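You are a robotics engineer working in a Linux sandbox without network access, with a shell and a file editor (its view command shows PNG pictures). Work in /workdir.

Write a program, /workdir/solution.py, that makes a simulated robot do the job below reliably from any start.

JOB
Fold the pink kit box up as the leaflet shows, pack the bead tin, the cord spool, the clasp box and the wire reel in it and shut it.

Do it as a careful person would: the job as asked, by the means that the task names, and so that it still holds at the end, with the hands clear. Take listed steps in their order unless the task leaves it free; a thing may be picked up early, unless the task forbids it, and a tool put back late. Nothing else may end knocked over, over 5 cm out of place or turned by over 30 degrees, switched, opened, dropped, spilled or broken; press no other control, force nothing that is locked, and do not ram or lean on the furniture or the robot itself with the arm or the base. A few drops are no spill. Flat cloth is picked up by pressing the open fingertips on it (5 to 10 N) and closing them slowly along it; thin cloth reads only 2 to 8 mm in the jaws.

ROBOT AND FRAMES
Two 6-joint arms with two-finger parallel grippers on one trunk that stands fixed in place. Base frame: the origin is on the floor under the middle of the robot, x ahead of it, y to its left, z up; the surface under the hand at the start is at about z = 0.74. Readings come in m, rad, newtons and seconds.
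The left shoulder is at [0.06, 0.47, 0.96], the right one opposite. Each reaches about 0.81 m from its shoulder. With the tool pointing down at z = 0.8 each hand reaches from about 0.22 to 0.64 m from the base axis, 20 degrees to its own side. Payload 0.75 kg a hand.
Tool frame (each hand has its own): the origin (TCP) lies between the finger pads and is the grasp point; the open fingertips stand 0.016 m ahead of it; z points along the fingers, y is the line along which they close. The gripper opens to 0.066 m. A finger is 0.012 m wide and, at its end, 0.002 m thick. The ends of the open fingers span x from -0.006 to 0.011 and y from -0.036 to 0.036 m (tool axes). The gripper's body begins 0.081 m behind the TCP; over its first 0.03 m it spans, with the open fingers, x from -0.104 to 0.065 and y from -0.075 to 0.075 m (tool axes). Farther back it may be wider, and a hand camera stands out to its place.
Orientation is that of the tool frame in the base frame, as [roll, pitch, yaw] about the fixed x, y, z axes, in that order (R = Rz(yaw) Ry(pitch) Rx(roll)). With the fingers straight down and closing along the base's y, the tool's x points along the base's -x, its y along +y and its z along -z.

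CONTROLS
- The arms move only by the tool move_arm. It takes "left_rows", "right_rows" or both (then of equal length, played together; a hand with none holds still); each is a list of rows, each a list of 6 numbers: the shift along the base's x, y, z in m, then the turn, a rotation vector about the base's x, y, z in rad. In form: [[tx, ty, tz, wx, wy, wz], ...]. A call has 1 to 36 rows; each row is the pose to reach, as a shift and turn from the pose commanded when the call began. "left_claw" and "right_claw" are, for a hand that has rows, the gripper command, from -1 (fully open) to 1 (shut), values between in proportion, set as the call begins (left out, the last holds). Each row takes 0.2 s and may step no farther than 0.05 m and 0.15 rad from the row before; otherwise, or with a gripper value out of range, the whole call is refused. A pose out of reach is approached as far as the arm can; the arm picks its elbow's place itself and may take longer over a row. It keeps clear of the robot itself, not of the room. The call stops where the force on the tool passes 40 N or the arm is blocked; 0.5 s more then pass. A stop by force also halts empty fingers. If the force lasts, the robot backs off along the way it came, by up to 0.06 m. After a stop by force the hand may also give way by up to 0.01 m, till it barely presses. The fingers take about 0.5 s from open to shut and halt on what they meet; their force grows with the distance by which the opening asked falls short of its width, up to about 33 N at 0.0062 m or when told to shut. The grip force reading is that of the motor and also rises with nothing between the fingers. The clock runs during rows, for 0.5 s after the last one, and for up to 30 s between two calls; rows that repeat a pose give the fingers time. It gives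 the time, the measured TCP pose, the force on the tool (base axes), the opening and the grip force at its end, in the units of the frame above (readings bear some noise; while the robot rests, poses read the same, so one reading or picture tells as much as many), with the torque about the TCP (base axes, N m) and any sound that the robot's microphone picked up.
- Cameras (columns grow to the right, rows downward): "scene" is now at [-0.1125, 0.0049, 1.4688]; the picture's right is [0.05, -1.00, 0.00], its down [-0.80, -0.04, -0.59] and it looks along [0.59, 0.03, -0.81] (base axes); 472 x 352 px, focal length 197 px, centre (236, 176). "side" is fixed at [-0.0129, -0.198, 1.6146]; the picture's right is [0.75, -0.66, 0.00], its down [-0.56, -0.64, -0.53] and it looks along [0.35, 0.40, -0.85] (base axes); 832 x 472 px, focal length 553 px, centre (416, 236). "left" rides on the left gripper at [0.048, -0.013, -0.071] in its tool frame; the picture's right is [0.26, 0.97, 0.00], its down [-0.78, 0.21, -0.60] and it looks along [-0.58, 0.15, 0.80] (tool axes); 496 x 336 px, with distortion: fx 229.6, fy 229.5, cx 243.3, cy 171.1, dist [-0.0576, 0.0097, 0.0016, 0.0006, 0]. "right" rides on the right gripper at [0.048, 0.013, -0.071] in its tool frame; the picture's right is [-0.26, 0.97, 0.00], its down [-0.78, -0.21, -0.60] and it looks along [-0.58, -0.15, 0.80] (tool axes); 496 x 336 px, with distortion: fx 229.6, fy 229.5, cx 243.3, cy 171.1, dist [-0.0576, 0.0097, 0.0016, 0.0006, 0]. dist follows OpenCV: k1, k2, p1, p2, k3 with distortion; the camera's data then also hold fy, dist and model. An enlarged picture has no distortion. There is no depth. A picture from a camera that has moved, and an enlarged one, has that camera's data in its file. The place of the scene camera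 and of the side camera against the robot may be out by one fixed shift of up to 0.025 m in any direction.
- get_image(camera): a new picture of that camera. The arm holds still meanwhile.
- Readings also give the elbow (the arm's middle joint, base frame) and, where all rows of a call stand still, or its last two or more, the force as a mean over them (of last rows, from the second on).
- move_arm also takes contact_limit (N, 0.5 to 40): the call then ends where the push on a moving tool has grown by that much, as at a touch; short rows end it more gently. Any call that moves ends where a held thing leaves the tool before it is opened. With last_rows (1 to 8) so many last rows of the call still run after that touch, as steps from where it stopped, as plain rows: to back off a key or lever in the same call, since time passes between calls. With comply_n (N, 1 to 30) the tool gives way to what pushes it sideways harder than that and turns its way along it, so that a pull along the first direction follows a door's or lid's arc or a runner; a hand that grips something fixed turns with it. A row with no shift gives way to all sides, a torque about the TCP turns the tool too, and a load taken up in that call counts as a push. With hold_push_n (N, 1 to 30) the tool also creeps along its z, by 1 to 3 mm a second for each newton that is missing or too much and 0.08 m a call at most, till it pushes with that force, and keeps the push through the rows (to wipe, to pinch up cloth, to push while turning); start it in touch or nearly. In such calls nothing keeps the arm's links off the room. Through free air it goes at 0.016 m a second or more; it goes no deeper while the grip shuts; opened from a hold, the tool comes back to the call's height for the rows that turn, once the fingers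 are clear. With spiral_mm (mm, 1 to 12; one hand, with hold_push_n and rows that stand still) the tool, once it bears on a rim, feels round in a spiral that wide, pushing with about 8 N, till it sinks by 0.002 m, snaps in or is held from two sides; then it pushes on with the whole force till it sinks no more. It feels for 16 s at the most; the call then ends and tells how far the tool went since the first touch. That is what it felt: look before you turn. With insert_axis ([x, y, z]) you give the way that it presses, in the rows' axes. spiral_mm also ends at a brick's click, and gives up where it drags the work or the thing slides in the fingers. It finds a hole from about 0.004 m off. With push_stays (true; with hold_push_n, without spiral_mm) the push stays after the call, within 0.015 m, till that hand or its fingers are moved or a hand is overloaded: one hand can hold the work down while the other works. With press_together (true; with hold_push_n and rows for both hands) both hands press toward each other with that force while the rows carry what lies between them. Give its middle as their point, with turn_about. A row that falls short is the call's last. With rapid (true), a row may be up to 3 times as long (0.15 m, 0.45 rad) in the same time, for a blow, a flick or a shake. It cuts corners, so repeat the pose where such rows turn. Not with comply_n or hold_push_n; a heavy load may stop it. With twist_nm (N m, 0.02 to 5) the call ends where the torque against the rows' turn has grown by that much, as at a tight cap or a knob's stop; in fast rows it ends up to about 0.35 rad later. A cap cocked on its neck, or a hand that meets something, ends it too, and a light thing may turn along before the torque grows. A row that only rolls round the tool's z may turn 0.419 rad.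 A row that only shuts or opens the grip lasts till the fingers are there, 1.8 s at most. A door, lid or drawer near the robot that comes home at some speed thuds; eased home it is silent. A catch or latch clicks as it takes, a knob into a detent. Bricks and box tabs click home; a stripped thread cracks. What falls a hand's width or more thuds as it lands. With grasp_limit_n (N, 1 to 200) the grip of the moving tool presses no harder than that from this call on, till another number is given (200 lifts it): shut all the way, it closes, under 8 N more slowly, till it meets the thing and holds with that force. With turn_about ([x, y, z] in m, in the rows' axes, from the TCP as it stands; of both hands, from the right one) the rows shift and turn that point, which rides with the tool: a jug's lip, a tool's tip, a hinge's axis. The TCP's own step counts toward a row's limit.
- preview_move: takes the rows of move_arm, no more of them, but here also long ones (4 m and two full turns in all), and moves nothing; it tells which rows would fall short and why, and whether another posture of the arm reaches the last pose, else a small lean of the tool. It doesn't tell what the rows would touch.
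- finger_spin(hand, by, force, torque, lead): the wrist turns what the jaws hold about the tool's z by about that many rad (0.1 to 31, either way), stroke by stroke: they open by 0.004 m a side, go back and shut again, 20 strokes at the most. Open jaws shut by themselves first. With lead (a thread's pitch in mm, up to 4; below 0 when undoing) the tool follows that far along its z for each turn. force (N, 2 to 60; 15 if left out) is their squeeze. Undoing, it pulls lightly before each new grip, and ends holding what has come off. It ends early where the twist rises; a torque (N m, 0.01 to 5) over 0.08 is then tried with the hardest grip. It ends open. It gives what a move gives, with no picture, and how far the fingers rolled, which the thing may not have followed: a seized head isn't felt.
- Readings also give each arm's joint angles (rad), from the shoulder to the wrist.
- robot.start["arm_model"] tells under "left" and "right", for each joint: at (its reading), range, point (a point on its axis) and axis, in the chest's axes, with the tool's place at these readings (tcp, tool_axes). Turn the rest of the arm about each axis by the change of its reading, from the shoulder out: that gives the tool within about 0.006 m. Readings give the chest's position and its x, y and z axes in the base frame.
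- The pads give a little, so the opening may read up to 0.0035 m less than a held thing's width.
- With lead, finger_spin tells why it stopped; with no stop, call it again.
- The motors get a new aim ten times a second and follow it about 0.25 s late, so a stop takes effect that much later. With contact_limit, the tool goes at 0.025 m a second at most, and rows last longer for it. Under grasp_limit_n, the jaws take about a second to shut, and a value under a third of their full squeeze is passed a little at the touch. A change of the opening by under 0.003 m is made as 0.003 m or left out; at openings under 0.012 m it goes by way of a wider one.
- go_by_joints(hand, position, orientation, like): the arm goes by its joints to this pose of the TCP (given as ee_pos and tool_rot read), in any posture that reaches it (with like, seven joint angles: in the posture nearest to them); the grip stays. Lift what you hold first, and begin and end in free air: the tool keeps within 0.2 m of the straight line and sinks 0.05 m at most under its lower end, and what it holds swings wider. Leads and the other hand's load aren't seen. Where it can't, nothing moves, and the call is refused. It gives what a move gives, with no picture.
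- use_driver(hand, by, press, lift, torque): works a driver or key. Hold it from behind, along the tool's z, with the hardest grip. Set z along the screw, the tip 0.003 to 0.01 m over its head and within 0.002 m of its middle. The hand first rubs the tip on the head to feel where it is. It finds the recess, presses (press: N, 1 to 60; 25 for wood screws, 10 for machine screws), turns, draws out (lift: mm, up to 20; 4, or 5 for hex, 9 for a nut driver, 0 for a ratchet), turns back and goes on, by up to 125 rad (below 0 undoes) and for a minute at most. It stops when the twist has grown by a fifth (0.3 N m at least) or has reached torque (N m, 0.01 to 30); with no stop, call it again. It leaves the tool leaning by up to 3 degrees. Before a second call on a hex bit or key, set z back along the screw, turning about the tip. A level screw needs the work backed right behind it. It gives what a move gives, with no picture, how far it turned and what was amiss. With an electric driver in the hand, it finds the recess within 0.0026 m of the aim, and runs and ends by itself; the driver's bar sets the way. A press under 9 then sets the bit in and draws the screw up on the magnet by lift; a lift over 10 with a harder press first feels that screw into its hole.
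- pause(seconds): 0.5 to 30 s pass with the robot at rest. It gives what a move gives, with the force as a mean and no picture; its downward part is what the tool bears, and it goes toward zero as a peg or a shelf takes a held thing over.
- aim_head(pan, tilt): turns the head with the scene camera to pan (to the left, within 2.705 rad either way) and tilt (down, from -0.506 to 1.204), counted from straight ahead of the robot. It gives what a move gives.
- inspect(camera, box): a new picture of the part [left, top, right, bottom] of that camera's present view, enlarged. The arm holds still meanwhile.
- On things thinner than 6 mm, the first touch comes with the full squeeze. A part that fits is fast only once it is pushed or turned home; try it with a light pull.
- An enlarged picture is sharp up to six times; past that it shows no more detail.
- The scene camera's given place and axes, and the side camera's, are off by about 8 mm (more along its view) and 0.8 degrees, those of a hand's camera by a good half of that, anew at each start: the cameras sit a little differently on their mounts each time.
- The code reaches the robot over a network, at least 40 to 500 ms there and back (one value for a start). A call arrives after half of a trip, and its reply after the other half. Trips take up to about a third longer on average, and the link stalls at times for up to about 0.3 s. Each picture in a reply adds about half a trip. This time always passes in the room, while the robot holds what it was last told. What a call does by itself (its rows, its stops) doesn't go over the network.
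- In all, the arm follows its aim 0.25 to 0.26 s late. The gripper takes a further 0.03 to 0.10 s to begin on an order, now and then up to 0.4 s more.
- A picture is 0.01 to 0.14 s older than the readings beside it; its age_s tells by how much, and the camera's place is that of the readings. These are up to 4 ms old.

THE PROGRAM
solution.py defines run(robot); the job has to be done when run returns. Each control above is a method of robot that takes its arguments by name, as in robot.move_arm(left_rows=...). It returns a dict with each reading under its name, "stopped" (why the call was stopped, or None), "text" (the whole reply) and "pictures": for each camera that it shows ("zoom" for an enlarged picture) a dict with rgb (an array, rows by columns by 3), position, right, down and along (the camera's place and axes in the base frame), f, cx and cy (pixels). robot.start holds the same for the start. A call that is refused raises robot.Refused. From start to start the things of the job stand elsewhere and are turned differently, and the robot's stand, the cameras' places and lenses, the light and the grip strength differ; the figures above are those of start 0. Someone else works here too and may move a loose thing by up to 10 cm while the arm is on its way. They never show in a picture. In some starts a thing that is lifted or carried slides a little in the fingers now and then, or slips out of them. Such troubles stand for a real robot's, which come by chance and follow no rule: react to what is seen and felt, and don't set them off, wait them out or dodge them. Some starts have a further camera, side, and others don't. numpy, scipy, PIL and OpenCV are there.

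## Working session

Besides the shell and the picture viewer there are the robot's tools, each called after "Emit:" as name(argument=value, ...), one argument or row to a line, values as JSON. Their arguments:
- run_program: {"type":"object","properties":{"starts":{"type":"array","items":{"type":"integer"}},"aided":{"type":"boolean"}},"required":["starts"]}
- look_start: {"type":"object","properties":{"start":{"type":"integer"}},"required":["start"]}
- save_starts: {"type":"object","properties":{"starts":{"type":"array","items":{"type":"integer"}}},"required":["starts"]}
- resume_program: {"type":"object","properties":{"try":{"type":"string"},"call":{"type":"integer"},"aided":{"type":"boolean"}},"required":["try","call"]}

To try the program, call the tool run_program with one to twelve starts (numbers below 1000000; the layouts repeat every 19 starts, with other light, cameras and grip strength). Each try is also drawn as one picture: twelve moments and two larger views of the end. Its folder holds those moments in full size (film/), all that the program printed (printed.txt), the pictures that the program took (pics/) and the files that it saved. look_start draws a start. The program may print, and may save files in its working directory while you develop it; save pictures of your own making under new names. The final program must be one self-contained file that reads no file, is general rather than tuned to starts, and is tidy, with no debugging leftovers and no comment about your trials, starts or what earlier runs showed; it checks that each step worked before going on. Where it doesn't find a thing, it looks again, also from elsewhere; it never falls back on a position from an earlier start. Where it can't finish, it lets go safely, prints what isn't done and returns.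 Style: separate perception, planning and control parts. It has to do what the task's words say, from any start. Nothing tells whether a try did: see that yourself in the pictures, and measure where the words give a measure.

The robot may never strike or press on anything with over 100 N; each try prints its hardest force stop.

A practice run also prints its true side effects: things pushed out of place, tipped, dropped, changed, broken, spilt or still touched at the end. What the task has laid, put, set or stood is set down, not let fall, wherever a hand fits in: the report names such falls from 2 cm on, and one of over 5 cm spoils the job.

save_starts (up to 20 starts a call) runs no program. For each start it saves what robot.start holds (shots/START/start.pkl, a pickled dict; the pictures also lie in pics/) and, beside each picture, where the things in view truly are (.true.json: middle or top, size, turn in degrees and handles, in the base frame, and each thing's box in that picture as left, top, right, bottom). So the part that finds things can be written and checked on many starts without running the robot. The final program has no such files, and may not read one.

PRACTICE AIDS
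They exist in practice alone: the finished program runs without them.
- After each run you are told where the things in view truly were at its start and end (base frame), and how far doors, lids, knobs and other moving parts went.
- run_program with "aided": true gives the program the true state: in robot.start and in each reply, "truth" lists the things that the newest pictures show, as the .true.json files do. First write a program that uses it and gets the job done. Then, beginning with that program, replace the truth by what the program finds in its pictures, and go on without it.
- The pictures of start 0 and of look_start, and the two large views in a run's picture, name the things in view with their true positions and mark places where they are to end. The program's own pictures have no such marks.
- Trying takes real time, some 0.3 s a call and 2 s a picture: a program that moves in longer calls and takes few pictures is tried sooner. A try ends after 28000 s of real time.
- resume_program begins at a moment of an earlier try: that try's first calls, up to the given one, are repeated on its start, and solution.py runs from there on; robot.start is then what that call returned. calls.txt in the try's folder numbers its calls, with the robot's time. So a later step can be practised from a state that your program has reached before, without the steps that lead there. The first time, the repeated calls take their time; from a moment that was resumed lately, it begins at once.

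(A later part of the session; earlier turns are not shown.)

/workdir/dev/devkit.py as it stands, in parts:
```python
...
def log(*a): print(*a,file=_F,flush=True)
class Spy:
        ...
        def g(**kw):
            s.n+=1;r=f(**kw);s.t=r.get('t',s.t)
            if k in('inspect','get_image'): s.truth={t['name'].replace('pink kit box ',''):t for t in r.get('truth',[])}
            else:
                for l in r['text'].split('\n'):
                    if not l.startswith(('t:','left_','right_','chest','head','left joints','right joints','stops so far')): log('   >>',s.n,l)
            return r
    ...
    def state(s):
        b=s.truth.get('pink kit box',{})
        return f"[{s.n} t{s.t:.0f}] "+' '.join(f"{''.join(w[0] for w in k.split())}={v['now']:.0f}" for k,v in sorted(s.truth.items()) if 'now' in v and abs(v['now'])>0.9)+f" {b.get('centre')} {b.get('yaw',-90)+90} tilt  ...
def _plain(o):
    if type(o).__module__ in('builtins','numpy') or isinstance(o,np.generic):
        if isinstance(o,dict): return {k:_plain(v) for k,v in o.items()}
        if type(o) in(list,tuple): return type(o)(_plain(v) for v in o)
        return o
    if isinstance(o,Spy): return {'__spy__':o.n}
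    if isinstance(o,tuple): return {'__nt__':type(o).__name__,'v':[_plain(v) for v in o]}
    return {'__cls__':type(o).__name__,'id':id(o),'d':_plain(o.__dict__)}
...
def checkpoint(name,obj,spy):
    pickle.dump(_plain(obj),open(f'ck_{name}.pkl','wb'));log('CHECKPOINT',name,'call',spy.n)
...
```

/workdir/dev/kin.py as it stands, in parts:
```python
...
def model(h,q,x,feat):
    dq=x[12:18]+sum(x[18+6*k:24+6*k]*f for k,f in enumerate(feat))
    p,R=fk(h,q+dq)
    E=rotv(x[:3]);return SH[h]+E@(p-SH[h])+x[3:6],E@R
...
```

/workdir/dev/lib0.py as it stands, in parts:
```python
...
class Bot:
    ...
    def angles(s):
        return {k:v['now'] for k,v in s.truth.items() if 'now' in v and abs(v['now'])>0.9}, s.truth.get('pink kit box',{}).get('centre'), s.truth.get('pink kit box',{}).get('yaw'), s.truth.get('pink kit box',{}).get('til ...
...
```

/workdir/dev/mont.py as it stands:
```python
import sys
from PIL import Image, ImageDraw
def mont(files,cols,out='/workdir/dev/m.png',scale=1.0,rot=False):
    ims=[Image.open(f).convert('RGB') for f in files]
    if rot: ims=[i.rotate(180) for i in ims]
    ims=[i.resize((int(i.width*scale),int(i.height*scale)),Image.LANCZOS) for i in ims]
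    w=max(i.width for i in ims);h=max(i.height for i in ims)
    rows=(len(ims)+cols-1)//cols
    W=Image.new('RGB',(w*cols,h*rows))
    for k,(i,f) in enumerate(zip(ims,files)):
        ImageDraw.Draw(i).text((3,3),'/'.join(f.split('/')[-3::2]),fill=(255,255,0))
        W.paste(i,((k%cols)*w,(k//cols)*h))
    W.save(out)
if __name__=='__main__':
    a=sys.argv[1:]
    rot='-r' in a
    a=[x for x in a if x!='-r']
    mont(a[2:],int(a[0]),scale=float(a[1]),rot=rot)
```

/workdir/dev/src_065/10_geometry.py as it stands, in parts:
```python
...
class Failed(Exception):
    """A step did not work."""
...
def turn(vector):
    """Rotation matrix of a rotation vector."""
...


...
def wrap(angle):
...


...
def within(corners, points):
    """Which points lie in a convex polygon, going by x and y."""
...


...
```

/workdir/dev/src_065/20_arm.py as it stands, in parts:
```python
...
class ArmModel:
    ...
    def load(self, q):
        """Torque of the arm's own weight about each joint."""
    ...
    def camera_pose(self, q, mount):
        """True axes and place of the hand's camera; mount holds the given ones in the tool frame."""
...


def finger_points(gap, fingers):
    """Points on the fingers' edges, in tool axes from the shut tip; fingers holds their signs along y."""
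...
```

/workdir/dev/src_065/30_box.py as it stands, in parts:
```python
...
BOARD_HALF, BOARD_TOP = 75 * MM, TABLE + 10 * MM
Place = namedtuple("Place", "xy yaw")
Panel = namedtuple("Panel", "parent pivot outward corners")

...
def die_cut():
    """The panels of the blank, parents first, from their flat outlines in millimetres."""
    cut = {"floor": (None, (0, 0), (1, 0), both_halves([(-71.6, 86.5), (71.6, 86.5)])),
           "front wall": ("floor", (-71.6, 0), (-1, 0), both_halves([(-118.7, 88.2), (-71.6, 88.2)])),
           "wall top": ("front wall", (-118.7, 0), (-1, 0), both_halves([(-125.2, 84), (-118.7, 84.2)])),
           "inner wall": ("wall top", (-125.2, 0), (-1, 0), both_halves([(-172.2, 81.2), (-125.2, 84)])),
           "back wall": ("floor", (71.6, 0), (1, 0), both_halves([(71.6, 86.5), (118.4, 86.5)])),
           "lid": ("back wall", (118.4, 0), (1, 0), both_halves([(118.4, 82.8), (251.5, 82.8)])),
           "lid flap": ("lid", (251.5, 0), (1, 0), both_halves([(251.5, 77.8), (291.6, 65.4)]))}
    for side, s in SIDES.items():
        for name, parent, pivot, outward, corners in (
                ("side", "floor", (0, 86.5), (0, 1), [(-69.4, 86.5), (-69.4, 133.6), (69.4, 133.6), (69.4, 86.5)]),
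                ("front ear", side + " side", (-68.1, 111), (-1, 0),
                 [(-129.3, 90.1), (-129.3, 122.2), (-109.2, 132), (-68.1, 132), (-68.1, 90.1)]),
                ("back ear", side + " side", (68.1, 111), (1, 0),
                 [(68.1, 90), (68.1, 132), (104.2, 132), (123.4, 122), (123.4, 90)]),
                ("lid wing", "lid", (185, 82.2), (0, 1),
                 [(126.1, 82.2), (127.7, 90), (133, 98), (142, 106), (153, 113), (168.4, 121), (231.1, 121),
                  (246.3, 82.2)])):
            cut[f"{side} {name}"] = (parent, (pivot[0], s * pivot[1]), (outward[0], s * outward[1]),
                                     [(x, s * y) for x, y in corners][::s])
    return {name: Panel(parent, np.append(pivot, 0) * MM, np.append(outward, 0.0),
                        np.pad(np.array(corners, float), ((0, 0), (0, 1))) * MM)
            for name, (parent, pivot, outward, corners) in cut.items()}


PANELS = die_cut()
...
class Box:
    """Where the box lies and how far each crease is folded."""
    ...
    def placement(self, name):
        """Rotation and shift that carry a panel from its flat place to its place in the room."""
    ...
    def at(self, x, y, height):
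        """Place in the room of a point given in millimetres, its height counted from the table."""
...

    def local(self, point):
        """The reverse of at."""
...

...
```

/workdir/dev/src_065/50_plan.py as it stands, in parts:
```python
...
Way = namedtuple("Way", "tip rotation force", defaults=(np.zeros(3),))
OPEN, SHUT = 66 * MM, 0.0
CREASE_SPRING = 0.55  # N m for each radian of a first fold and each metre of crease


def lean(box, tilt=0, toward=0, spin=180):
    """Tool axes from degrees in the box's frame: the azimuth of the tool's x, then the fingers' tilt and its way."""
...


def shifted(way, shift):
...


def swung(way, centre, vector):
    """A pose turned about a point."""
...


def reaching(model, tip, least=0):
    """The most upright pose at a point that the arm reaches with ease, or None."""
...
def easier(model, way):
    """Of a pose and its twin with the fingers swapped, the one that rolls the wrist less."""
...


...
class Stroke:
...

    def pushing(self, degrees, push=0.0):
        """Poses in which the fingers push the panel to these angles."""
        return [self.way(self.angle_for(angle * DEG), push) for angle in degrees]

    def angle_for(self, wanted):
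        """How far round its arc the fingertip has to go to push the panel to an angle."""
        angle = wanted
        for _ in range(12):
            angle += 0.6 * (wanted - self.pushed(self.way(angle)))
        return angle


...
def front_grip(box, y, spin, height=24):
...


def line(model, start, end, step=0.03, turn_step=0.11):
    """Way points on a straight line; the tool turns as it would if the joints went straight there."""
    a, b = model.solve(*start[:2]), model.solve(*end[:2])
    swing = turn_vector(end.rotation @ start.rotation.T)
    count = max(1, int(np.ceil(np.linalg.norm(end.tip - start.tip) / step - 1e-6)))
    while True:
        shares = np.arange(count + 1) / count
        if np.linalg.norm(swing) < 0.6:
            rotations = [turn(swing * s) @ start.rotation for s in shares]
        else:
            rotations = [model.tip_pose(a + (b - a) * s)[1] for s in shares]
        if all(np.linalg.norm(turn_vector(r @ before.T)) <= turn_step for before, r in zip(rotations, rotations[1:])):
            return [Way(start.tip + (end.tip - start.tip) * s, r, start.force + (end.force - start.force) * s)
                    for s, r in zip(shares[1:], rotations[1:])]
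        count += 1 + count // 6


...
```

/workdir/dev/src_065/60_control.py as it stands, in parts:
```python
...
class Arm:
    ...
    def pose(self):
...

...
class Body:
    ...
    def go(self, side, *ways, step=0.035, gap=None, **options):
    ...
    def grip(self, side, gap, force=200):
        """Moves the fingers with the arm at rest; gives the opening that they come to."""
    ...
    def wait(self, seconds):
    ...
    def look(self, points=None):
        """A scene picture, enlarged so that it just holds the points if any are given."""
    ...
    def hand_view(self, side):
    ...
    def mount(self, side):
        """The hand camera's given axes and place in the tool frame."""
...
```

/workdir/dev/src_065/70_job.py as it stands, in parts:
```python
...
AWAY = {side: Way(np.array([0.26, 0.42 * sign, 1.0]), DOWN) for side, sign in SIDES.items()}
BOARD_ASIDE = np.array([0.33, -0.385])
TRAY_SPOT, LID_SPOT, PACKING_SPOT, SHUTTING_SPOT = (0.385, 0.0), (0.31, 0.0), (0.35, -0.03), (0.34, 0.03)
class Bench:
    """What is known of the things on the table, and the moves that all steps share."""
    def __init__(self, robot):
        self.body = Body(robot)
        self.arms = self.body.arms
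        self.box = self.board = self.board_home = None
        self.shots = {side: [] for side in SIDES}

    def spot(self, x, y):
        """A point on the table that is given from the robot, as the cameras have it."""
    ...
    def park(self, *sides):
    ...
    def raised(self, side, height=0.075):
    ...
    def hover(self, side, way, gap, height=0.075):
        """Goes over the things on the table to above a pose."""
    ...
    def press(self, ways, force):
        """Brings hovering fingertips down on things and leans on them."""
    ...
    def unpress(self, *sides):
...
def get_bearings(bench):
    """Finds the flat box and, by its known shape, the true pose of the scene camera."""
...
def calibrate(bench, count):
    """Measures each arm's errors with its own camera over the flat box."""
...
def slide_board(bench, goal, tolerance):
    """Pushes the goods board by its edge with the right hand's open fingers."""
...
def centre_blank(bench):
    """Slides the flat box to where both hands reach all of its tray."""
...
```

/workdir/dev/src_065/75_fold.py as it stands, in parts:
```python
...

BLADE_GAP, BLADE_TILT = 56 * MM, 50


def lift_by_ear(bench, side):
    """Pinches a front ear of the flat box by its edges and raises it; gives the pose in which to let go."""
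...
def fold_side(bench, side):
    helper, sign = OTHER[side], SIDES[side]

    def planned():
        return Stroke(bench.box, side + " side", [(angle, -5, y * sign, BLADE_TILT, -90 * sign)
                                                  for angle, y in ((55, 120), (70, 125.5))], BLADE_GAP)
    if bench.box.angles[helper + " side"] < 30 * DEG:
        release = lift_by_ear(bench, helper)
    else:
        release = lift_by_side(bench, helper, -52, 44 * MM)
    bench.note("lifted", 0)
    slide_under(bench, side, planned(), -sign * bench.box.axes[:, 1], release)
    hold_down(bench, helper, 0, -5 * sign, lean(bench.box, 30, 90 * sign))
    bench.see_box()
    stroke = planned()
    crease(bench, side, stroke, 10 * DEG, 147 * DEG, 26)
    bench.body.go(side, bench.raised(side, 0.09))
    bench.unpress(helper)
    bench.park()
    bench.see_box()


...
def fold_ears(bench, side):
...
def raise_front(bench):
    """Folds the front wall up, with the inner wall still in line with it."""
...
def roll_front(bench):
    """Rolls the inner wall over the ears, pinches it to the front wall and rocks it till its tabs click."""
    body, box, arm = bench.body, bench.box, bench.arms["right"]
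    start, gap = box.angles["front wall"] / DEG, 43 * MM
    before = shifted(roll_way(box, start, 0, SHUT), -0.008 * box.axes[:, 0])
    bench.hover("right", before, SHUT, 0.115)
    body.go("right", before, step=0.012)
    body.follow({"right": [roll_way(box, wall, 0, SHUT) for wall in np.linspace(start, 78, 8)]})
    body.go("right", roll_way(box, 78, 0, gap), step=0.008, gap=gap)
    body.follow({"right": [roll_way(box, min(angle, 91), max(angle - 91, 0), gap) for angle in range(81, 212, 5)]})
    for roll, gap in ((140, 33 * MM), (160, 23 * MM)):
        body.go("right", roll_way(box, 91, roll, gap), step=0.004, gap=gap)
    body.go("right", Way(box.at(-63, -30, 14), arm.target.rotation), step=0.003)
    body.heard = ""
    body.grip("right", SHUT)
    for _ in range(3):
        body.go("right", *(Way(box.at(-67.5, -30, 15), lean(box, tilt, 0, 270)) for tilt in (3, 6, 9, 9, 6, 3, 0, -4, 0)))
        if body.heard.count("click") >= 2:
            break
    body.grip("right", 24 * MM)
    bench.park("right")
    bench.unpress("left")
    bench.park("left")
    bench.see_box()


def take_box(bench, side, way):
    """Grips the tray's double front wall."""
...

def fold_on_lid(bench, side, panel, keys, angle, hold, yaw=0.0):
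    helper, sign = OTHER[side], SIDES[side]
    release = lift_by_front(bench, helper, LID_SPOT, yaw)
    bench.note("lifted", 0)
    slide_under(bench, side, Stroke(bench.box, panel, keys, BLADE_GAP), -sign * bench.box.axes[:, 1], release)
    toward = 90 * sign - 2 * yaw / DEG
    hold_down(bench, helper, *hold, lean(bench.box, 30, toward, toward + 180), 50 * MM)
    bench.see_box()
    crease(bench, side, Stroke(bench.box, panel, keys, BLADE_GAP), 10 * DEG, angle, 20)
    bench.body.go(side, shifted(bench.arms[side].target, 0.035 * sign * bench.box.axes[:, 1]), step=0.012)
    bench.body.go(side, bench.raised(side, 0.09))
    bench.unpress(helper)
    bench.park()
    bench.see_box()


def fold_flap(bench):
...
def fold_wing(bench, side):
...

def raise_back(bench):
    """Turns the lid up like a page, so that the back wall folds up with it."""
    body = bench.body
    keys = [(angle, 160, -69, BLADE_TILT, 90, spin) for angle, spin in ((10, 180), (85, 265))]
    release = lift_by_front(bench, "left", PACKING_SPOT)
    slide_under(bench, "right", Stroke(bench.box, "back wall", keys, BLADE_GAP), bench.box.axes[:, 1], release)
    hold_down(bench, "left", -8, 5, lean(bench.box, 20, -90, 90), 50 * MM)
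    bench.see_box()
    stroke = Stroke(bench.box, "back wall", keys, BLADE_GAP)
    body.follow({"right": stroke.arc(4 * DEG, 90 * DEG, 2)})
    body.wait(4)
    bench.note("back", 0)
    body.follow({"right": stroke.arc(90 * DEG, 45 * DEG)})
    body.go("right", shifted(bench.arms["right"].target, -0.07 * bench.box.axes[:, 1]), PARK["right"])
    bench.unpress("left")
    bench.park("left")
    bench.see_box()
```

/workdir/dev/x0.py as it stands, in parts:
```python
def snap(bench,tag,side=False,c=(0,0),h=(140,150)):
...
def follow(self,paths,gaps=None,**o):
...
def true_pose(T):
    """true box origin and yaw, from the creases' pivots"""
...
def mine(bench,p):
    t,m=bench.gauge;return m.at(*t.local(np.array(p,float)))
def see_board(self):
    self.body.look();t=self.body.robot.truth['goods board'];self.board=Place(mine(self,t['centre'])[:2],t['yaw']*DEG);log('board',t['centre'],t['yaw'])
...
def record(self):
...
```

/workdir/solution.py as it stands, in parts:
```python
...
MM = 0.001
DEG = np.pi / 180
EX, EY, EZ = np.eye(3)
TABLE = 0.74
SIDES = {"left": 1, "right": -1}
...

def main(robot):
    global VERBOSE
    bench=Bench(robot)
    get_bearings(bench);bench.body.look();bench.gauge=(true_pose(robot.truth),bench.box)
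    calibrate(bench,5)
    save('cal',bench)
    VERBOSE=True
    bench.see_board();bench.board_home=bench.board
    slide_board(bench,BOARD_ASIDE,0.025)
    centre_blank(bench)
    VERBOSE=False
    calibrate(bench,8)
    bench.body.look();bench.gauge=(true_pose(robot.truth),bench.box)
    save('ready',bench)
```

View /workdir/dev/m.png

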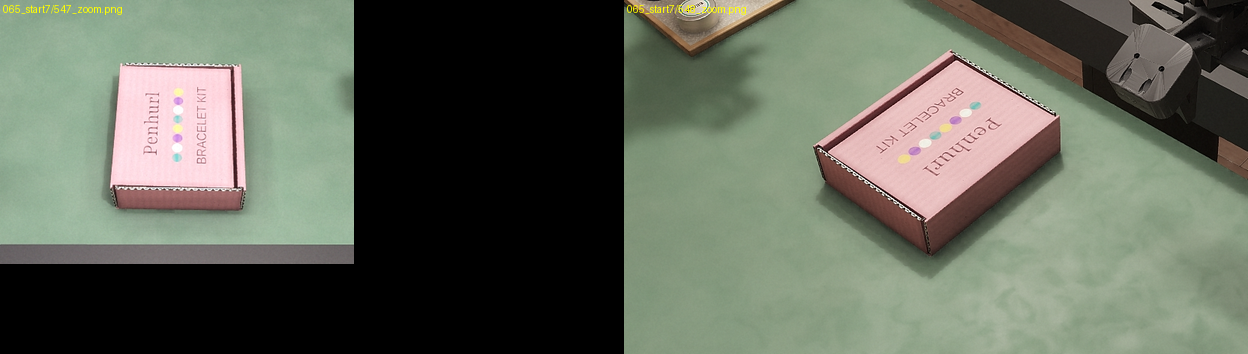

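```bash
cd /workdir && python3 - <<'E'
import json,glob
t=json.load(open(glob.glob('shots/7/pics/*scene.true.json')[0]))
print(type(t)); 
for x in (t if isinstance(t,list) else t.get('things',t))[:7]: print(x)
E
ls runs/027_start7/pics | grep png | head -12; python3 dev/mont.py 3 0.8 shots/7/pics/*_right.png shots/3/pics/*_right.png shots/11/pics/*_right.png shots/7/pics/*_scene.png shots/3/pics/*_scene.png shots/11/pics/*_scene.png
```

```text
<class 'dict'>
{'name': 'pink kit box', 'centre': [0.348, 0.189, 0.741], 'size': [0.173, 0.143, 0.003], 'yaw': -125.0, 'tilt': 0, 'foot_top_z': [0.74, 0.743], 'box': [188, 166, 249, 219]}
{'name': 'bead tin', 'centre': [0.381, -0.132, 0.759], 'size': [0.044, 0.044, 0.018], 'yaw': -5.0, 'tilt': 0, 'foot_top_z': [0.75, 0.768], 'box': [303, 189, 317, 202]}
{'name': 'pink kit box inside', 'top': [0.349, 0.188, 0.743], 'size': [0.146, 0.106], 'yaw': -125.0}
{'name': 'cord spool', 'centre': [0.302, -0.125, 0.759], 'size': [0.04, 0.04, 0.018], 'yaw': -5.0, 'tilt': 0, 'foot_top_z': [0.75, 0.768], 'box': [300, 208, 314, 222]}
{'name': 'clasp box', 'centre': [0.294, -0.204, 0.759], 'size': [0.046, 0.034, 0.018], 'yaw': -5.0, 'tilt': 0, 'foot_top_z': [0.75, 0.768], 'box': [325, 213, 338, 230]}
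{'name': 'wire reel', 'centre': [0.374, -0.212, 0.758], 'size': [0.044, 0.044, 0.017], 'yaw': -5.0, 'tilt': 0, 'foot_top_z': [0.75, 0.767], 'box': [326, 195, 341, 208]}
{'name': 'pink kit box right side', 'centre': [0.284, 0.099, 0.741], 'moves': 'turns', 'axis': [-0.82, 0.58, 0.0], 'pivot': [0.297, 0.118, 0.741], 'now': 0.0, 'shut_open': [90.0, 0.0], 'box': [220, 194, 258, 227]}
045_zoom.png
046_scene.png
047_scene.png
056_scene.png
069_scene.png
070_zoom.png
071_zoom.png
085_scene.png
086_zoom.png
087_zoom.png
089_left.png
092_left.png
```

View /workdir/dev/m.png

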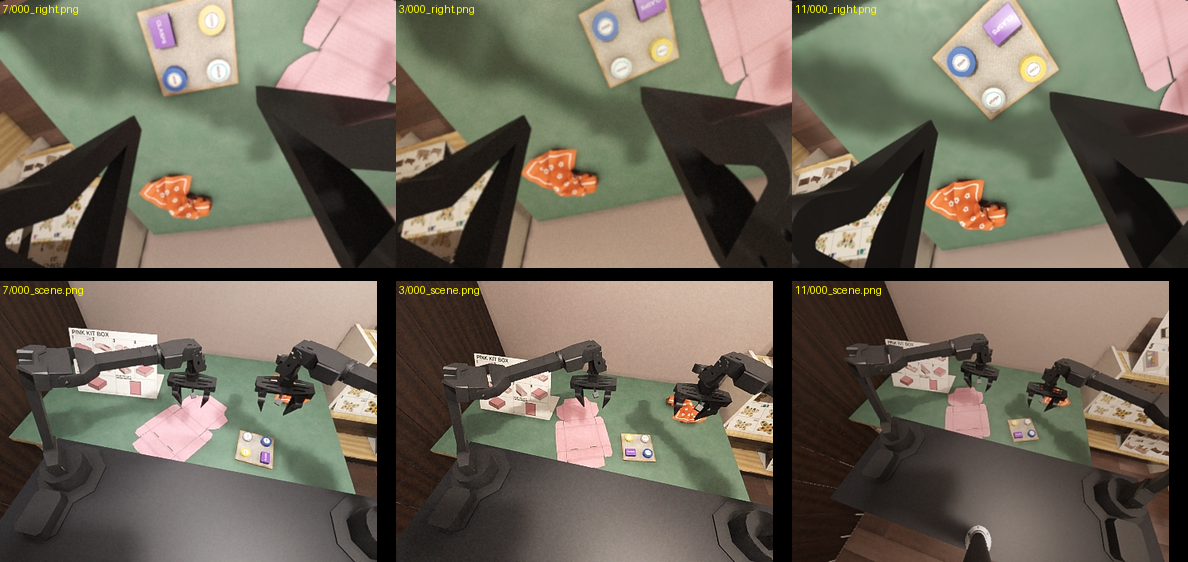

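```bash
cd /workdir && for r in 026 027 032 034 041; do python3 - <<E
s=open('runs/${r}_start7/solution.py').read();i=s.rindex('def main');print(s[i:].split('STATE=')[0][:600])
E
done; sed 's/array//g; s/  */ /g' runs/027_start7/out.txt | cut -c1-170 | head -20
```

```text
def main(robot):
    global VERBOSE
    bench=Bench(robot)
    get_bearings(bench);bench.body.look();bench.gauge=(true_pose(robot.truth),bench.box)
    calibrate(bench,5)
    save('cal',bench)
    VERBOSE=True
    bench.see_board();bench.board_home=bench.board
    slide_board(bench,BOARD_ASIDE,0.025)
    centre_blank(bench)
    VERBOSE=False
    calibrate(bench,8)
    bench.body.look();bench.gauge=(true_pose(robot.truth),bench.box)
    save('ready',bench)

def main(robot):
    global VERBOSE
    bench=restore(robot);bench.shots={s:[] for s in SIDES}
    VERBOSE=True
    bench.see_board();bench.board_home=bench.board
    slide_board(bench,BOARD_ASIDE,0.045)
    centre_blank(bench)
    VERBOSE=False
    calibrate(bench,10)
    bench.body.look();bench.gauge=(true_pose(robot.truth),bench.box)
    save('ready',bench)


def main(robot):
    global VERBOSE
    bench=restore(robot)
    slide_board(bench,BOARD_ASIDE,0.03)
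    bench.park()
    fold_side(bench,'right');save('right',bench)
    assert bench.box.angles['right side']>1
    fold_side(bench,'left');save('sides',bench)
    assert bench.box.angles['left side']>1
    fold_ears(bench,'left');fold_ears(bench,'right');save('ears',bench)
    raise_front(bench);save('front',bench)
    roll_front(bench);save('tray',bench)


def main(robot):
    global VERBOSE
    bench=restore(robot)
    fold_ears(bench,'left')
    assert bench.box.angles['left back ear']>1.1 and bench.box.angles['left front ear']>1.1
    fold_ears(bench,'right');save('ears',bench)
    raise_front(bench);save('front',bench)
    roll_front(bench);save('tray',bench)


def main(robot):
    bench=restore(robot)
    bench.unpress('left')
    hold_down(bench, "left", 14, 18, force=24, toward=130)
    body, box, arm = bench.body, bench.box, bench.arms["right"]
    start, gap = box.angles["front wall"] / DEG, 43 * MM
    before = shifted(roll_way(box, start, 0, SHUT), -0.008 * box.axes[:, 0])
    bench.hover("right", before, SHUT, 0.115)
    body.go("right", before, step=0.012)
    body.follow({"right": [roll_way(box, wall, 0, SHUT) for wall in np.linspace(start, 78, 8)]})
    body.go("right", roll_way(box, 78, 0, gap), step=0.008, gap=gap)
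    body.follow({"righ
board [0.338, -0.168, 0.745] -5.0
board [0.338, -0.168, 0.745] -5.0
 . 38 r e[ 4.8 -4.4 5.8] f[ 3.4 -0.8 2.7]
 . 39 r e[ 0.6 0.4 -0.5] f[-2.2 -3.2 0.7]
 . 40 r e[0.7 0.3 0. ] f[0.2 0. 1.9]
 . 41 r e[-0.3 0.2 -0.1] f[0. 1.1 1.3]
 . 42 r e[ 0.1 -0.4 -0.9] f[-2.9 -3.4 1.3]
 . 43 r e[-0.1 1. -0.5] f[-0.8 -0.2 -2.5]
board [0.323, -0.314, 0.745] -5.0
 . 45 l e[-0.4 -2.1 -0.7] f[ 2.9 -1.2 2.2]
 . 46 l e[ 0. 1.9 -0.1] f[-4.8 3. 1. ]
 . 47 r e[0.2 0.8 1. ] f[ 1.4 0.6 -1.3]
 . 48 r e[-1.2 0.5 -0.4] f[ -4.5 -10.1 0.5]
 . 49 l e[-1.7 2. -0.7] f[-0.2 1. 0.8] r e[-1.7 0.6 1. ] f[0.8 0.8 1.5]
 . 50 l e[-2.4 2.4 0.5] f[-4.2 4.7 8.5] r e[-1.9 -0.2 3.1] f[-2.7 -5.6 8. ]
 . 51 l e[-0.2 -0.1 0.1] f[ 3.3 -3. 4. ] r e[-0.4 -0.5 0.1] f[3.7 7.9 3.2]
 . 52 l e[-2.7 -3.8 0.4] f[-0.6 6. 9.2] r e[ 3. -5.8 -1. ] f[2.2 6.5 3.6]
 . 53 l e[-0.8 -1.9 1.3] f[ 0. 0.2 -3.1] r e[-1.7 -2.3 -2.1] f[-1.1 -0.2 -2.6]
 . 54 l e[ 0.9 0.3 -1.8] f[-0.6 -0.2 -2.9] r e[ 1.1 0.6 -0.1] f[ 2.2 2.6 -0.8]
blank 370.9 9.7 -4.8 [57 t113] [0.36, 0.019, 0.742] -4.0 tilt 0
```

```bash
cd /workdir && ls runs/063_start7/pics | head -6; cat runs/063_start7/pics/$(ls runs/063_start7/pics | grep json | head -1); echo; for d in runs/0[3-6]*; do n=$(ls $d | grep -c seen_); [ $n -gt 0 ] && echo -n "$d:$n:$(ls $d/pics | grep -c zoom.png) "; done; du -sh runs; df -h . | tail -1
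```

```text
365_zoom.json
365_zoom.png
366_zoom.json
366_zoom.png
372_zoom.json
372_zoom.png
{"position": [-0.1137, -0.0001, 1.4675], "right": [-0.0012, -1.0, 0.0], "down": [-0.8131, 0.001, -0.5821], "along": [0.5821, -0.0007, -0.8131], "f": 1507.4, "cx": 263.8, "cy": 154.4, "age_s": 0.08}
runs/030_start7:6:13 runs/031_start7:1:7 runs/032_start7:9:18 runs/033_start7:3:7 runs/034_start7:6:16 runs/038_start7:1:8 runs/040_start7:1:9 runs/041_start7:1:13 runs/042_start7:2:5 runs/043_start7:6:13 runs/044_start7:2:4 runs/045_start7:5:27 runs/046_start7:2:23 runs/047_start7:9:20 runs/049_start7:3:9 runs/050_start7:2:3 runs/051_start7:2:3 runs/052_start7:1:2 runs/053_start7:1:6 runs/054_start7:2:7 runs/055_start7:2:11 runs/056_start7:1:9 runs/057_start7:2:13 runs/058_start7:3:9 runs/059_start7:2:5 runs/060_start7:11:22 runs/061_start7:7:14 runs/062_start7:7:14 runs/063_start7:11:26 runs/064_start7:1:8 runs/065_start7:5:16 715M	runs
/dev/vda        252G  2.2G   79G   3% /
```

```bash
cd /workdir && python3 - <<'E'
import re
p='dev/src/30_box.py';s=open(p).read()
s=s.replace('''Place = namedtuple("Place", "xy yaw")
''','''GOODS = {"bead tin": (44, 44), "cord spool": (40, 40), "clasp box": (46, 34), "wire reel": (44, 44)}  # mm
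GOODS_HEIGHT = 18 * MM
SLOTS = [(29, 33), (29, -33), (-24, 33), (-24, -33)]  # mm
Place = namedtuple("Place", "xy yaw foot", defaults=(TABLE,))
''')
open(p,'w').write(s)

p='dev/src/50_plan.py';s=open(p).read()
i=s.index('    def pushing(');j=s.index('    def angle_for')
s=s[:i]+s[j:]
s=s.replace('''def line(model''','''def fence_way(box, tilt, x=-73, height=32):
    """Pose with the right hand's lower fingertip on the front wall and its upper one over that wall."""
    rotation = lean(box, tilt, 0, 90)
    return Way(box.at(x, 0, height) + rotation[:, 1] * FENCE_GAP / 2, rotation)


def swing_way(box, back, lid, push=0):
    """Pose in which two fingertips push the back wall and the lid from behind to angles in degrees."""
    x, tilt = (np.interp(back + lid, (45, 66, 88, 135, 156), values)
               for values in ((226, 222, 188, 182, 172), (46, 42, 38, 30, 24)))
    folded = box.folded({"back wall": back * DEG, "lid": lid * DEG})
    behind = 1.4 + 5.5 * abs(np.sin((back + lid + tilt) * DEG))
    return Way(folded.on("lid", MM * np.array([x, 0, -behind])), lean(box, tilt, 180, 0),
               push * folded.placement("lid")[0][:, 2])


def tuck_way(box, lid, flap, push=0, off=1.4):
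    """Pose with the right hand's lower fingertip on the flap and its upper one over the lid; angles in degrees."""
    folded = box.folded({"back wall": 90 * DEG, "lid": lid * DEG, "lid flap": flap * DEG})
    rotation = lean(box, 45, 0, 90)
    return Way(folded.on("lid flap", MM * np.array([279, 0, -off])) + rotation[:, 1] * FENCE_GAP / 2, rotation,
               push * box.axes[:, 0])


def slab_points(place, length, width, height):
    """Points all over the top of a flat thing; one that is as wide as long and small counts as round."""
    x, y = (grid.ravel() for grid in np.meshgrid(*(np.linspace(-size / 2, size / 2, int(size / 0.004))
                                                   for size in (length, width))))
    keep = np.hypot(x, y) <= (length / 2 + MM if length == width < 0.1 else 1)
    return np.column_stack([x, y, 0 * x])[keep] @ turn(EZ * place.yaw).T + [*place.xy, place.foot + height]


def box_points(box):
    """Points all over the panels, but for the floor."""
    flat = np.pad(np.mgrid[-0.175:0.295:0.004, -0.135:0.135:0.004].reshape(2, -1).T, ((0, 0), (0, 1)))
    return np.vstack([box.on(name, flat[within(panel.corners, flat)]) for name, panel in PANELS.items() if panel.parent])


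def plan_grasp(model, name, goods, board, box):
    """The pose in which to take a good with most room for the fingers, and its width between them."""
    good, (length, width) = goods[name], MM * np.array(GOODS[name])
    near = [slab_points(place, *MM * np.array(GOODS[other]), GOODS_HEIGHT)
            for other, place in goods.items() if other != name] + [box_points(box)]
    if good.foot < BOARD_TOP:
        near.append(slab_points(board, 2 * BOARD_HALF, 2 * BOARD_HALF, BOARD_TOP - TABLE))
    obstacles, upright = cKDTree(np.vstack(near)), reaching(model, np.append(good.xy, good.foot + 3 * MM))
    if not upright:
        raise Failed(f"the {name} is out of reach")
    if length == width:
        turns = [(box.yaw + angle * DEG, width) for angle in range(-90, 90, 15)]
    else:
        turns = [(wrap(2 * good.yaw + k * np.pi) / 2, size) for k, size in enumerate((width, length))]
    grasps = []
    for angle, size in turns:
        way = Way(upright.tip, upright.rotation @ turn(-EZ * angle))
        room = obstacles.query(way.tip + finger_points(size + GRASP_ROOM, [1, -1]) @ way.rotation.T)[0].min()
        grasps.append((min(room, 9 * MM) - abs(angle) * MM - 0.2 * size, way, size))
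    return max(grasps, key=lambda grasp: grasp[0])[1:]


def slot_distances(box, goods):
    """For each good, how far it lies from each of the slots in the box."""
    return {name: np.array([np.linalg.norm(good.xy - box.at(*slot, 0)[:2]) for slot in SLOTS])
            for name, good in goods.items()}


def line(model''')
s=s.replace("OPEN, SHUT = 66 * MM, 0.0\n","OPEN, SHUT = 66 * MM, 0.0\nFENCE_GAP, GRASP_ROOM = 31 * MM, 18 * MM\n")
open(p,'w').write(s)

p='dev/src/70_job.py';s=open(p).read()
s=s.replace("self.box = self.board = self.board_home = None","self.box = self.board = self.board_home = None\n        self.goods = {}")
open(p,'w').write(s)

p='dev/src/75_fold.py';s=open(p).read()
def sub(fn,news):
    global s
    i=s.index('def '+fn+'(');j=s.find('\ndef ',i);j=len(s) if j<0 else j
    b=s[i:j]
    for n in news: b=b.replace('bench.see_box()','bench.see_box(%s)'%n,1)
    s=s[:i]+b+s[j:]
sub('fold_side',['side + " side"','side + " side", side + " front ear", side + " back ear"'])
sub('fold_ear',['panel'])
sub('raise_front',['"front wall"','"front wall"'])
sub('fold_on_lid',['panel','panel'])
sub('raise_back',['"lid"','"back wall"'])
s=s.replace('''    bench.park("left")
    bench.see_box()
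''','''    bench.park("left")
    bench.box = box.folded(TRAY)
    bench.see_box()
''')
s=s.replace("BLADE_GAP, BLADE_TILT = 56 * MM, 50\n",'''BLADE_GAP, BLADE_TILT = 56 * MM, 50
TRAY = {name: angle * DEG for name, angle in {"front wall": 89.5, "wall top": 80, "inner wall": 99, "left side": 89,
                                              "right side": 89, "left front ear": 90, "right front ear": 90}.items()}
''')
open(p,'w').write(s)
E
cat > dev/src/80_pack.py <<'E'
# ======================================================================== the job: packing

CARRY_HEIGHT = 0.062


def pick(bench, name):
    """Takes a good with the right hand, looking at it again from above it; gives its width in the jaws."""
    body, arm = bench.body, bench.arms["right"]
    way = None
    for _ in range(5):
        before, (way, width) = way, plan_grasp(arm.model, name, bench.goods, bench.board, bench.box)
        if before and np.linalg.norm(way.tip - before.tip) < 0.012:
            break
        bench.hover("right", way, OPEN, CARRY_HEIGHT)
        bench.see_good_below(name)
    body.go("right", shifted(way, 0.024 * EZ), step=0.012, gap=width + GRASP_ROOM)
    body.go("right", shifted(way, (way.tip - arm.pose.tip) * [1, 1, 0]), step=0.005)
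    if not -5 * MM < body.grip("right", SHUT, 16) - width < 3 * MM:
        raise Failed(f"the {name} was missed")
    return width


def put(bench, name, width, slot):
    """Carries the held good over the wall and sets it down in a slot."""
    body, arm = bench.body, bench.arms["right"]
    lifted = bench.raised("right", CARRY_HEIGHT)
    body.go("right", lifted, step=0.012, carrying=True)
    for _ in range(2):
        bench.see_box()
        way = Way(bench.box.at(*slot, 5), lean(bench.box))
        body.go("right", way._replace(tip=np.append(way.tip[:2], lifted.tip[2])), step=0.025, carrying=True)
    if arm.gap < width - 7 * MM:
        raise Failed(f"the {name} slipped")
    way = shifted(way, (way.tip - arm.pose.tip) * [1, 1, 0])
    body.go("right", shifted(way, 0.012 * EZ), step=0.01, carrying=True)
    body.go("right", way, step=0.003)
    bench.note(name, 0)
    body.grip("right", width + 9 * MM)
    body.go("right", bench.raised("right"), step=0.012)


def pack(bench):
    """Puts one good in the box that is not yet in a slot there."""
    distances = slot_distances(bench.box, bench.goods)
    name = min(unpacked(bench), key=lambda name: distances[name].min())
    room = np.min([row for other, row in distances.items() if other != name], axis=0)
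    put(bench, name, pick(bench, name), SLOTS[np.minimum(room, 0.048).argmax()])
    bench.body.go("right", AWAY["right"])
    bench.see_goods()


def unpacked(bench):
    return [name for name, row in slot_distances(bench.box, bench.goods).items() if row.min() > 0.012]


E
cat > dev/src/85_shut.py <<'E'
# ======================================================================== the job: shutting


def turn_box(bench):
    """Slides the box round by its front wall until that faces the right hand, which keeps hold."""
    body, start = bench.body, bench.box
    take_box(bench, "right", front_grip(start, 0, 90, 32))
    places = np.linspace([start.x, start.y, start.yaw], [*bench.spot(*SHUTTING_SPOT), 90 * DEG], 18)
    body.follow({"right": [shifted(front_grip(Box(*place), 0, 90, 32), 2 * MM * EZ) for place in places]})
    bench.box = Box(*places[-1], start.angles)
    hold = front_grip(bench.box, 0, 90, 32)
    body.go("right", hold, hold._replace(force=-6 * EZ))
    bench.see_box("back wall", "lid flap")


def swing_lid(bench):
    """The left hand brings the lid over until its wings are in, while the right one keeps the box from sliding."""
    body, box = bench.body, bench.box
    scoop = [swing_way(box, back, 0) for back in np.linspace(box.angles["back wall"] / DEG - 2, 88, 16)]
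    beyond = shifted(scoop[0], 0.04 * box.axes[:, 0])
    bench.hover("left", beyond, OPEN, 0.19)
    body.go("left", beyond, scoop[0], step=0.015)
    body.follow({"left": scoop + [swing_way(box, 90, lid, 3) for lid in range(0, 21, 4)]})
    bench.note("lid", 20 * DEG)
    body.go("right", front_grip(box, 0, 90, 32))
    body.go("right", fence_way(box, 0), gap=FENCE_GAP, grasp_limit_n=200)
    body.follow({"right": [fence_way(box, tilt) for tilt in range(6, 61, 6)]})
    bench.note("fence", 0)
    body.follow({"left": [swing_way(box, 90, lid, 3.5) for lid in range(22, 59, 4)]})
    body.go("right", fence_way(box, 60, -115, 38), step=0.008)
    body.follow({"left": [swing_way(box, 90, lid, 4) for lid in range(60, 69, 2)]})
    bench.box = box.folded({"back wall": 90 * DEG, "lid": 65 * DEG})
    bench.see_box("lid", "lid flap")


def tuck_flap(bench):
    """The right hand takes the lid over, bends the flap against the left one as a backstop and guides it in."""
    body, box, left, right = bench.body, bench.box, bench.arms["left"], bench.arms["right"]
    ahead = box.axes[:, 0]
    over, on = (tuck_way(box, box.angles["lid"] / DEG, box.angles["lid flap"] / DEG, off=off) for off in (16, -2))
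    body.go("right", shifted(over, -0.03 * ahead), over, step=0.012)
    body.go("right", on, step=0.004)
    stop = Way(box.at(78, 0, 36), lean(box, 35, 180, 0))
    body.go("left", bench.raised("left", 0.09), step=0.005)
    body.go("left", Way(box.at(90, 0, 75), stop.rotation), shifted(stop, 0.009 * ahead), step=0.012)
    body.go("left", stop, step=0.004)
    body.follow({"left": [stop._replace(force=-push * ahead) for push in (1.5, 3, 4.5)],
                 "right": [tuck_way(box, 65, flap, push) for flap, push in ((78, 1.5), (93, 3), (106, 4.5))]})
    bench.note("nudged", 0)
    lack = (right.target.tip - right.pose.tip + left.pose.tip - left.target.tip) @ ahead
    push = np.clip(4.5 + 0.5 * lack / MM, 2, 9)
    body.follow({"left": [stop._replace(force=-push * ahead)],
                 "right": [tuck_way(box, lid, 106, push) for lid in range(65, 78, 2)]})
    bench.note("tucked", push * DEG)
    if right.pose.tip[2] - right.target.tip[2] > 0.011:
        raise Failed("the flap did not go in")
    tucked = right.target
    upper = tucked.tip + tucked.rotation[:, 1] * FENCE_GAP / 2
    body.follow({"left": [stop._replace(force=-push * share * ahead) for share in (0.66, 0.33, 0)],
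                 "right": [swung(tucked._replace(force=tucked.force * max(0, 1 - angle / 18)), upper,
                                 angle * DEG * box.axes[:, 1]) for angle in np.linspace(6, 45, 7)]})
    body.go("left", shifted(stop, 0.03 * ahead))
    bench.park("left")
    bench.box = box.folded({"back wall": 87 * DEG, "lid": 80 * DEG, "lid flap": 90 * DEG})
    bench.see_box("lid")


def press_lid(bench):
    """One finger presses the lid down until the other rests on the front wall."""
    way = Way(bench.box.at(-52, 0, 50), lean(bench.box, 2, 180, 90))
    bench.body.go("right", shifted(way, 0.01 * EZ), step=0.004)
    bench.press({"right": way}, 12)
    bench.body.wait(6)
    bench.unpress("right")
    bench.park("right")
    bench.box = bench.box.folded({"lid": 93 * DEG})
    bench.see_box("lid")


def clear_board_place(bench):
    """Pushes the shut box to the left, off the place where the goods board lay."""
    body, box = bench.body, bench.box
    shift = bench.board_home.xy[1] + 0.19 - box.y
    if shift > 0.005:
        touch = easier(bench.arms["right"].model, Way(box.at(-78, 0, 22), lean(box, 30, 0)))
        before = shifted(touch, -0.012 * box.axes[:, 0])
        bench.hover("right", before, OPEN)
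        body.go("right", before, shifted(touch, shift * EY), shifted(before, shift * EY), step=0.009)
        body.go("right", bench.raised("right"), AWAY["right"])
        bench.box = Box(box.x, box.y + shift, box.yaw, box.angles)
        bench.see_box("lid")


E
python3 - <<'E'
p='/workdir/dev/x0.py';s=open(p).read()
i=s.index('def see_board(self)')
s=s[:i]+'''def record(self,kind,view,**more):
    r=self.body.robot
    d=dict(kind=kind,view=view.__dict__,truth=r.truth,gauge=_plain(getattr(self,'gauge',None)),box=_plain(self.box),hands={s:(tuple(a.pose[:2]),a.gap) for s,a in self.arms.items()})
    pickle.dump(d|more,open(f'seen_{r.n:03d}_{kind}.pkl','wb'))
def cube(xy,r): return [[xy[0]+x*r,xy[1]+y*r,TABLE] for x in(-1,1) for y in(-1,1)]
def see_board(self):
    record(self,'wide',self.body.look());t=self.body.robot.truth.get('goods board')
    c=t['centre'] if t else self.board.xy if self.board else (0.4,-0.2)
    record(self,'board',self.body.look(cube(c,0.13)));t=self.body.robot.truth['goods board']
    self.board=Place(mine(self,t['centre'])[:2],t['yaw']*DEG);log('board',t['centre'],t['yaw'])
def see_goods(self):
    record(self,'wide',self.body.look());T=dict(self.body.robot.truth)
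    for c in(self.board.xy,self.box.origin):
        record(self,'goods',self.body.look(cube(c,0.13)));T|=self.body.robot.truth
    self.goods={n:Place(mine(self,T[n]['centre'])[:2],T[n]['yaw']*DEG,T[n]['foot_top_z'][0]) for n in GOODS}
    log('goods',*[(self.box.local(np.append(g.xy,g.foot)).round(),round(g.yaw/DEG),T[n]['tilt']) for n,g in self.goods.items()])
def see_good_below(self,n):
    v=self.body.hand_view('right');a=self.arms['right'];v.axes,v.position=a.model.camera_pose(a.q,self.body.mount('right'))
    record(self,'below',v,name=n);t=self.body.robot.truth[n]
    self.goods[n]=Place(mine(self,t['centre'])[:2],t['yaw']*DEG,t['foot_top_z'][0])
def save(name,bench):
    s=bench.shots;bench.shots={k:[] for k in SIDES};checkpoint(name,bench,bench.body.robot);bench.shots=s
def see_box(self,*creases):
    box=self.box;r=self.body.robot
    pts=np.array([box.on(n,c) for n,p in PANELS.items() for c in p.corners])
    v=self.body.look(np.vstack([pts+d for d in([.025,.025,.03],[-.025,-.025,0],[.025,-.025,.03])]));T=dict(r.truth)
    for n in creases:
        if n not in T: self.body.look(cube(box.on(n,PANELS[n].corners.mean(0)),0.05));T|=r.truth
        if n not in T: log('   (unseen)',n)
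    r.truth=T
    t=true_pose(T);g,m=self.gauge
    self.box=Box(*mine(self,t.origin)[:2],t.yaw-g.yaw+m.yaw,box.angles|{k:v['now']*DEG for k,v in T.items() if 'now' in v})
    log('box',r.state())
    record(self,'box',v,prior=_plain(box),creases=creases)
for f in(see_board,see_goods,see_good_below,see_box):
    if not hasattr(Bench,f.__name__): setattr(Bench,f.__name__,f)
def note(self,name,a):
    whole=self.box.angles['wall top']>1 and self.box.yaw<1
    snap(self,f'{name} {a/DEG:.0f}',c=(60,0) if whole else (0,0),h=(200,130) if whole else (140,150))
Bench.note=note
'''
open(p,'w').write(s)
E
cat > dev/x.py <<'E'
def main(robot):
    bench=Bench(robot)
    A=lambda n:bench.box.angles[n]/DEG
    get_bearings(bench);bench.body.look();bench.gauge=(true_pose(robot.truth),bench.box)
    calibrate(bench,5)
    bench.see_board();bench.board_home=bench.board
    slide_board(bench,BOARD_ASIDE,0.03)
    centre_blank(bench)
    calibrate(bench,8)
    bench.body.look();bench.gauge=(true_pose(robot.truth),bench.box)
    bench.park();save('ready',bench)
    for s in('right','left'):
        fold_side(bench,s);assert A(s+' side')>72
    save('sides',bench)
    for s in('left','right'):
        fold_ears(bench,s);assert min(A(s+' back ear'),A(s+' front ear'))>62
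    save('ears',bench)
    raise_front(bench);save('front',bench)
    roll_front(bench);save('tray',bench);assert A('wall top')+A('inner wall')>170
    fold_flap(bench)
    for s in("right","left"): fold_wing(bench,s)
    save('wings',bench)
    raise_back(bench);save("back",bench)
    bench.body.go("right",AWAY["right"]);bench.see_goods()
    for _ in range(6):
        if unpacked(bench): pack(bench)
    save("packed",bench)
    turn_box(bench);save("turned",bench)
    swing_lid(bench);save("ajar",bench);assert A('lid')>58
    tuck_flap(bench);press_lid(bench);save("shut",bench)
    clear_board_place(bench)
    bench.body.go("right",AWAY["right"])
    slide_board(bench,bench.board_home.xy,0.015)
    bench.see_box("lid")
E
python3 dev/build.py dev/x0.py dev/x.py
```

```text
(no output)
```

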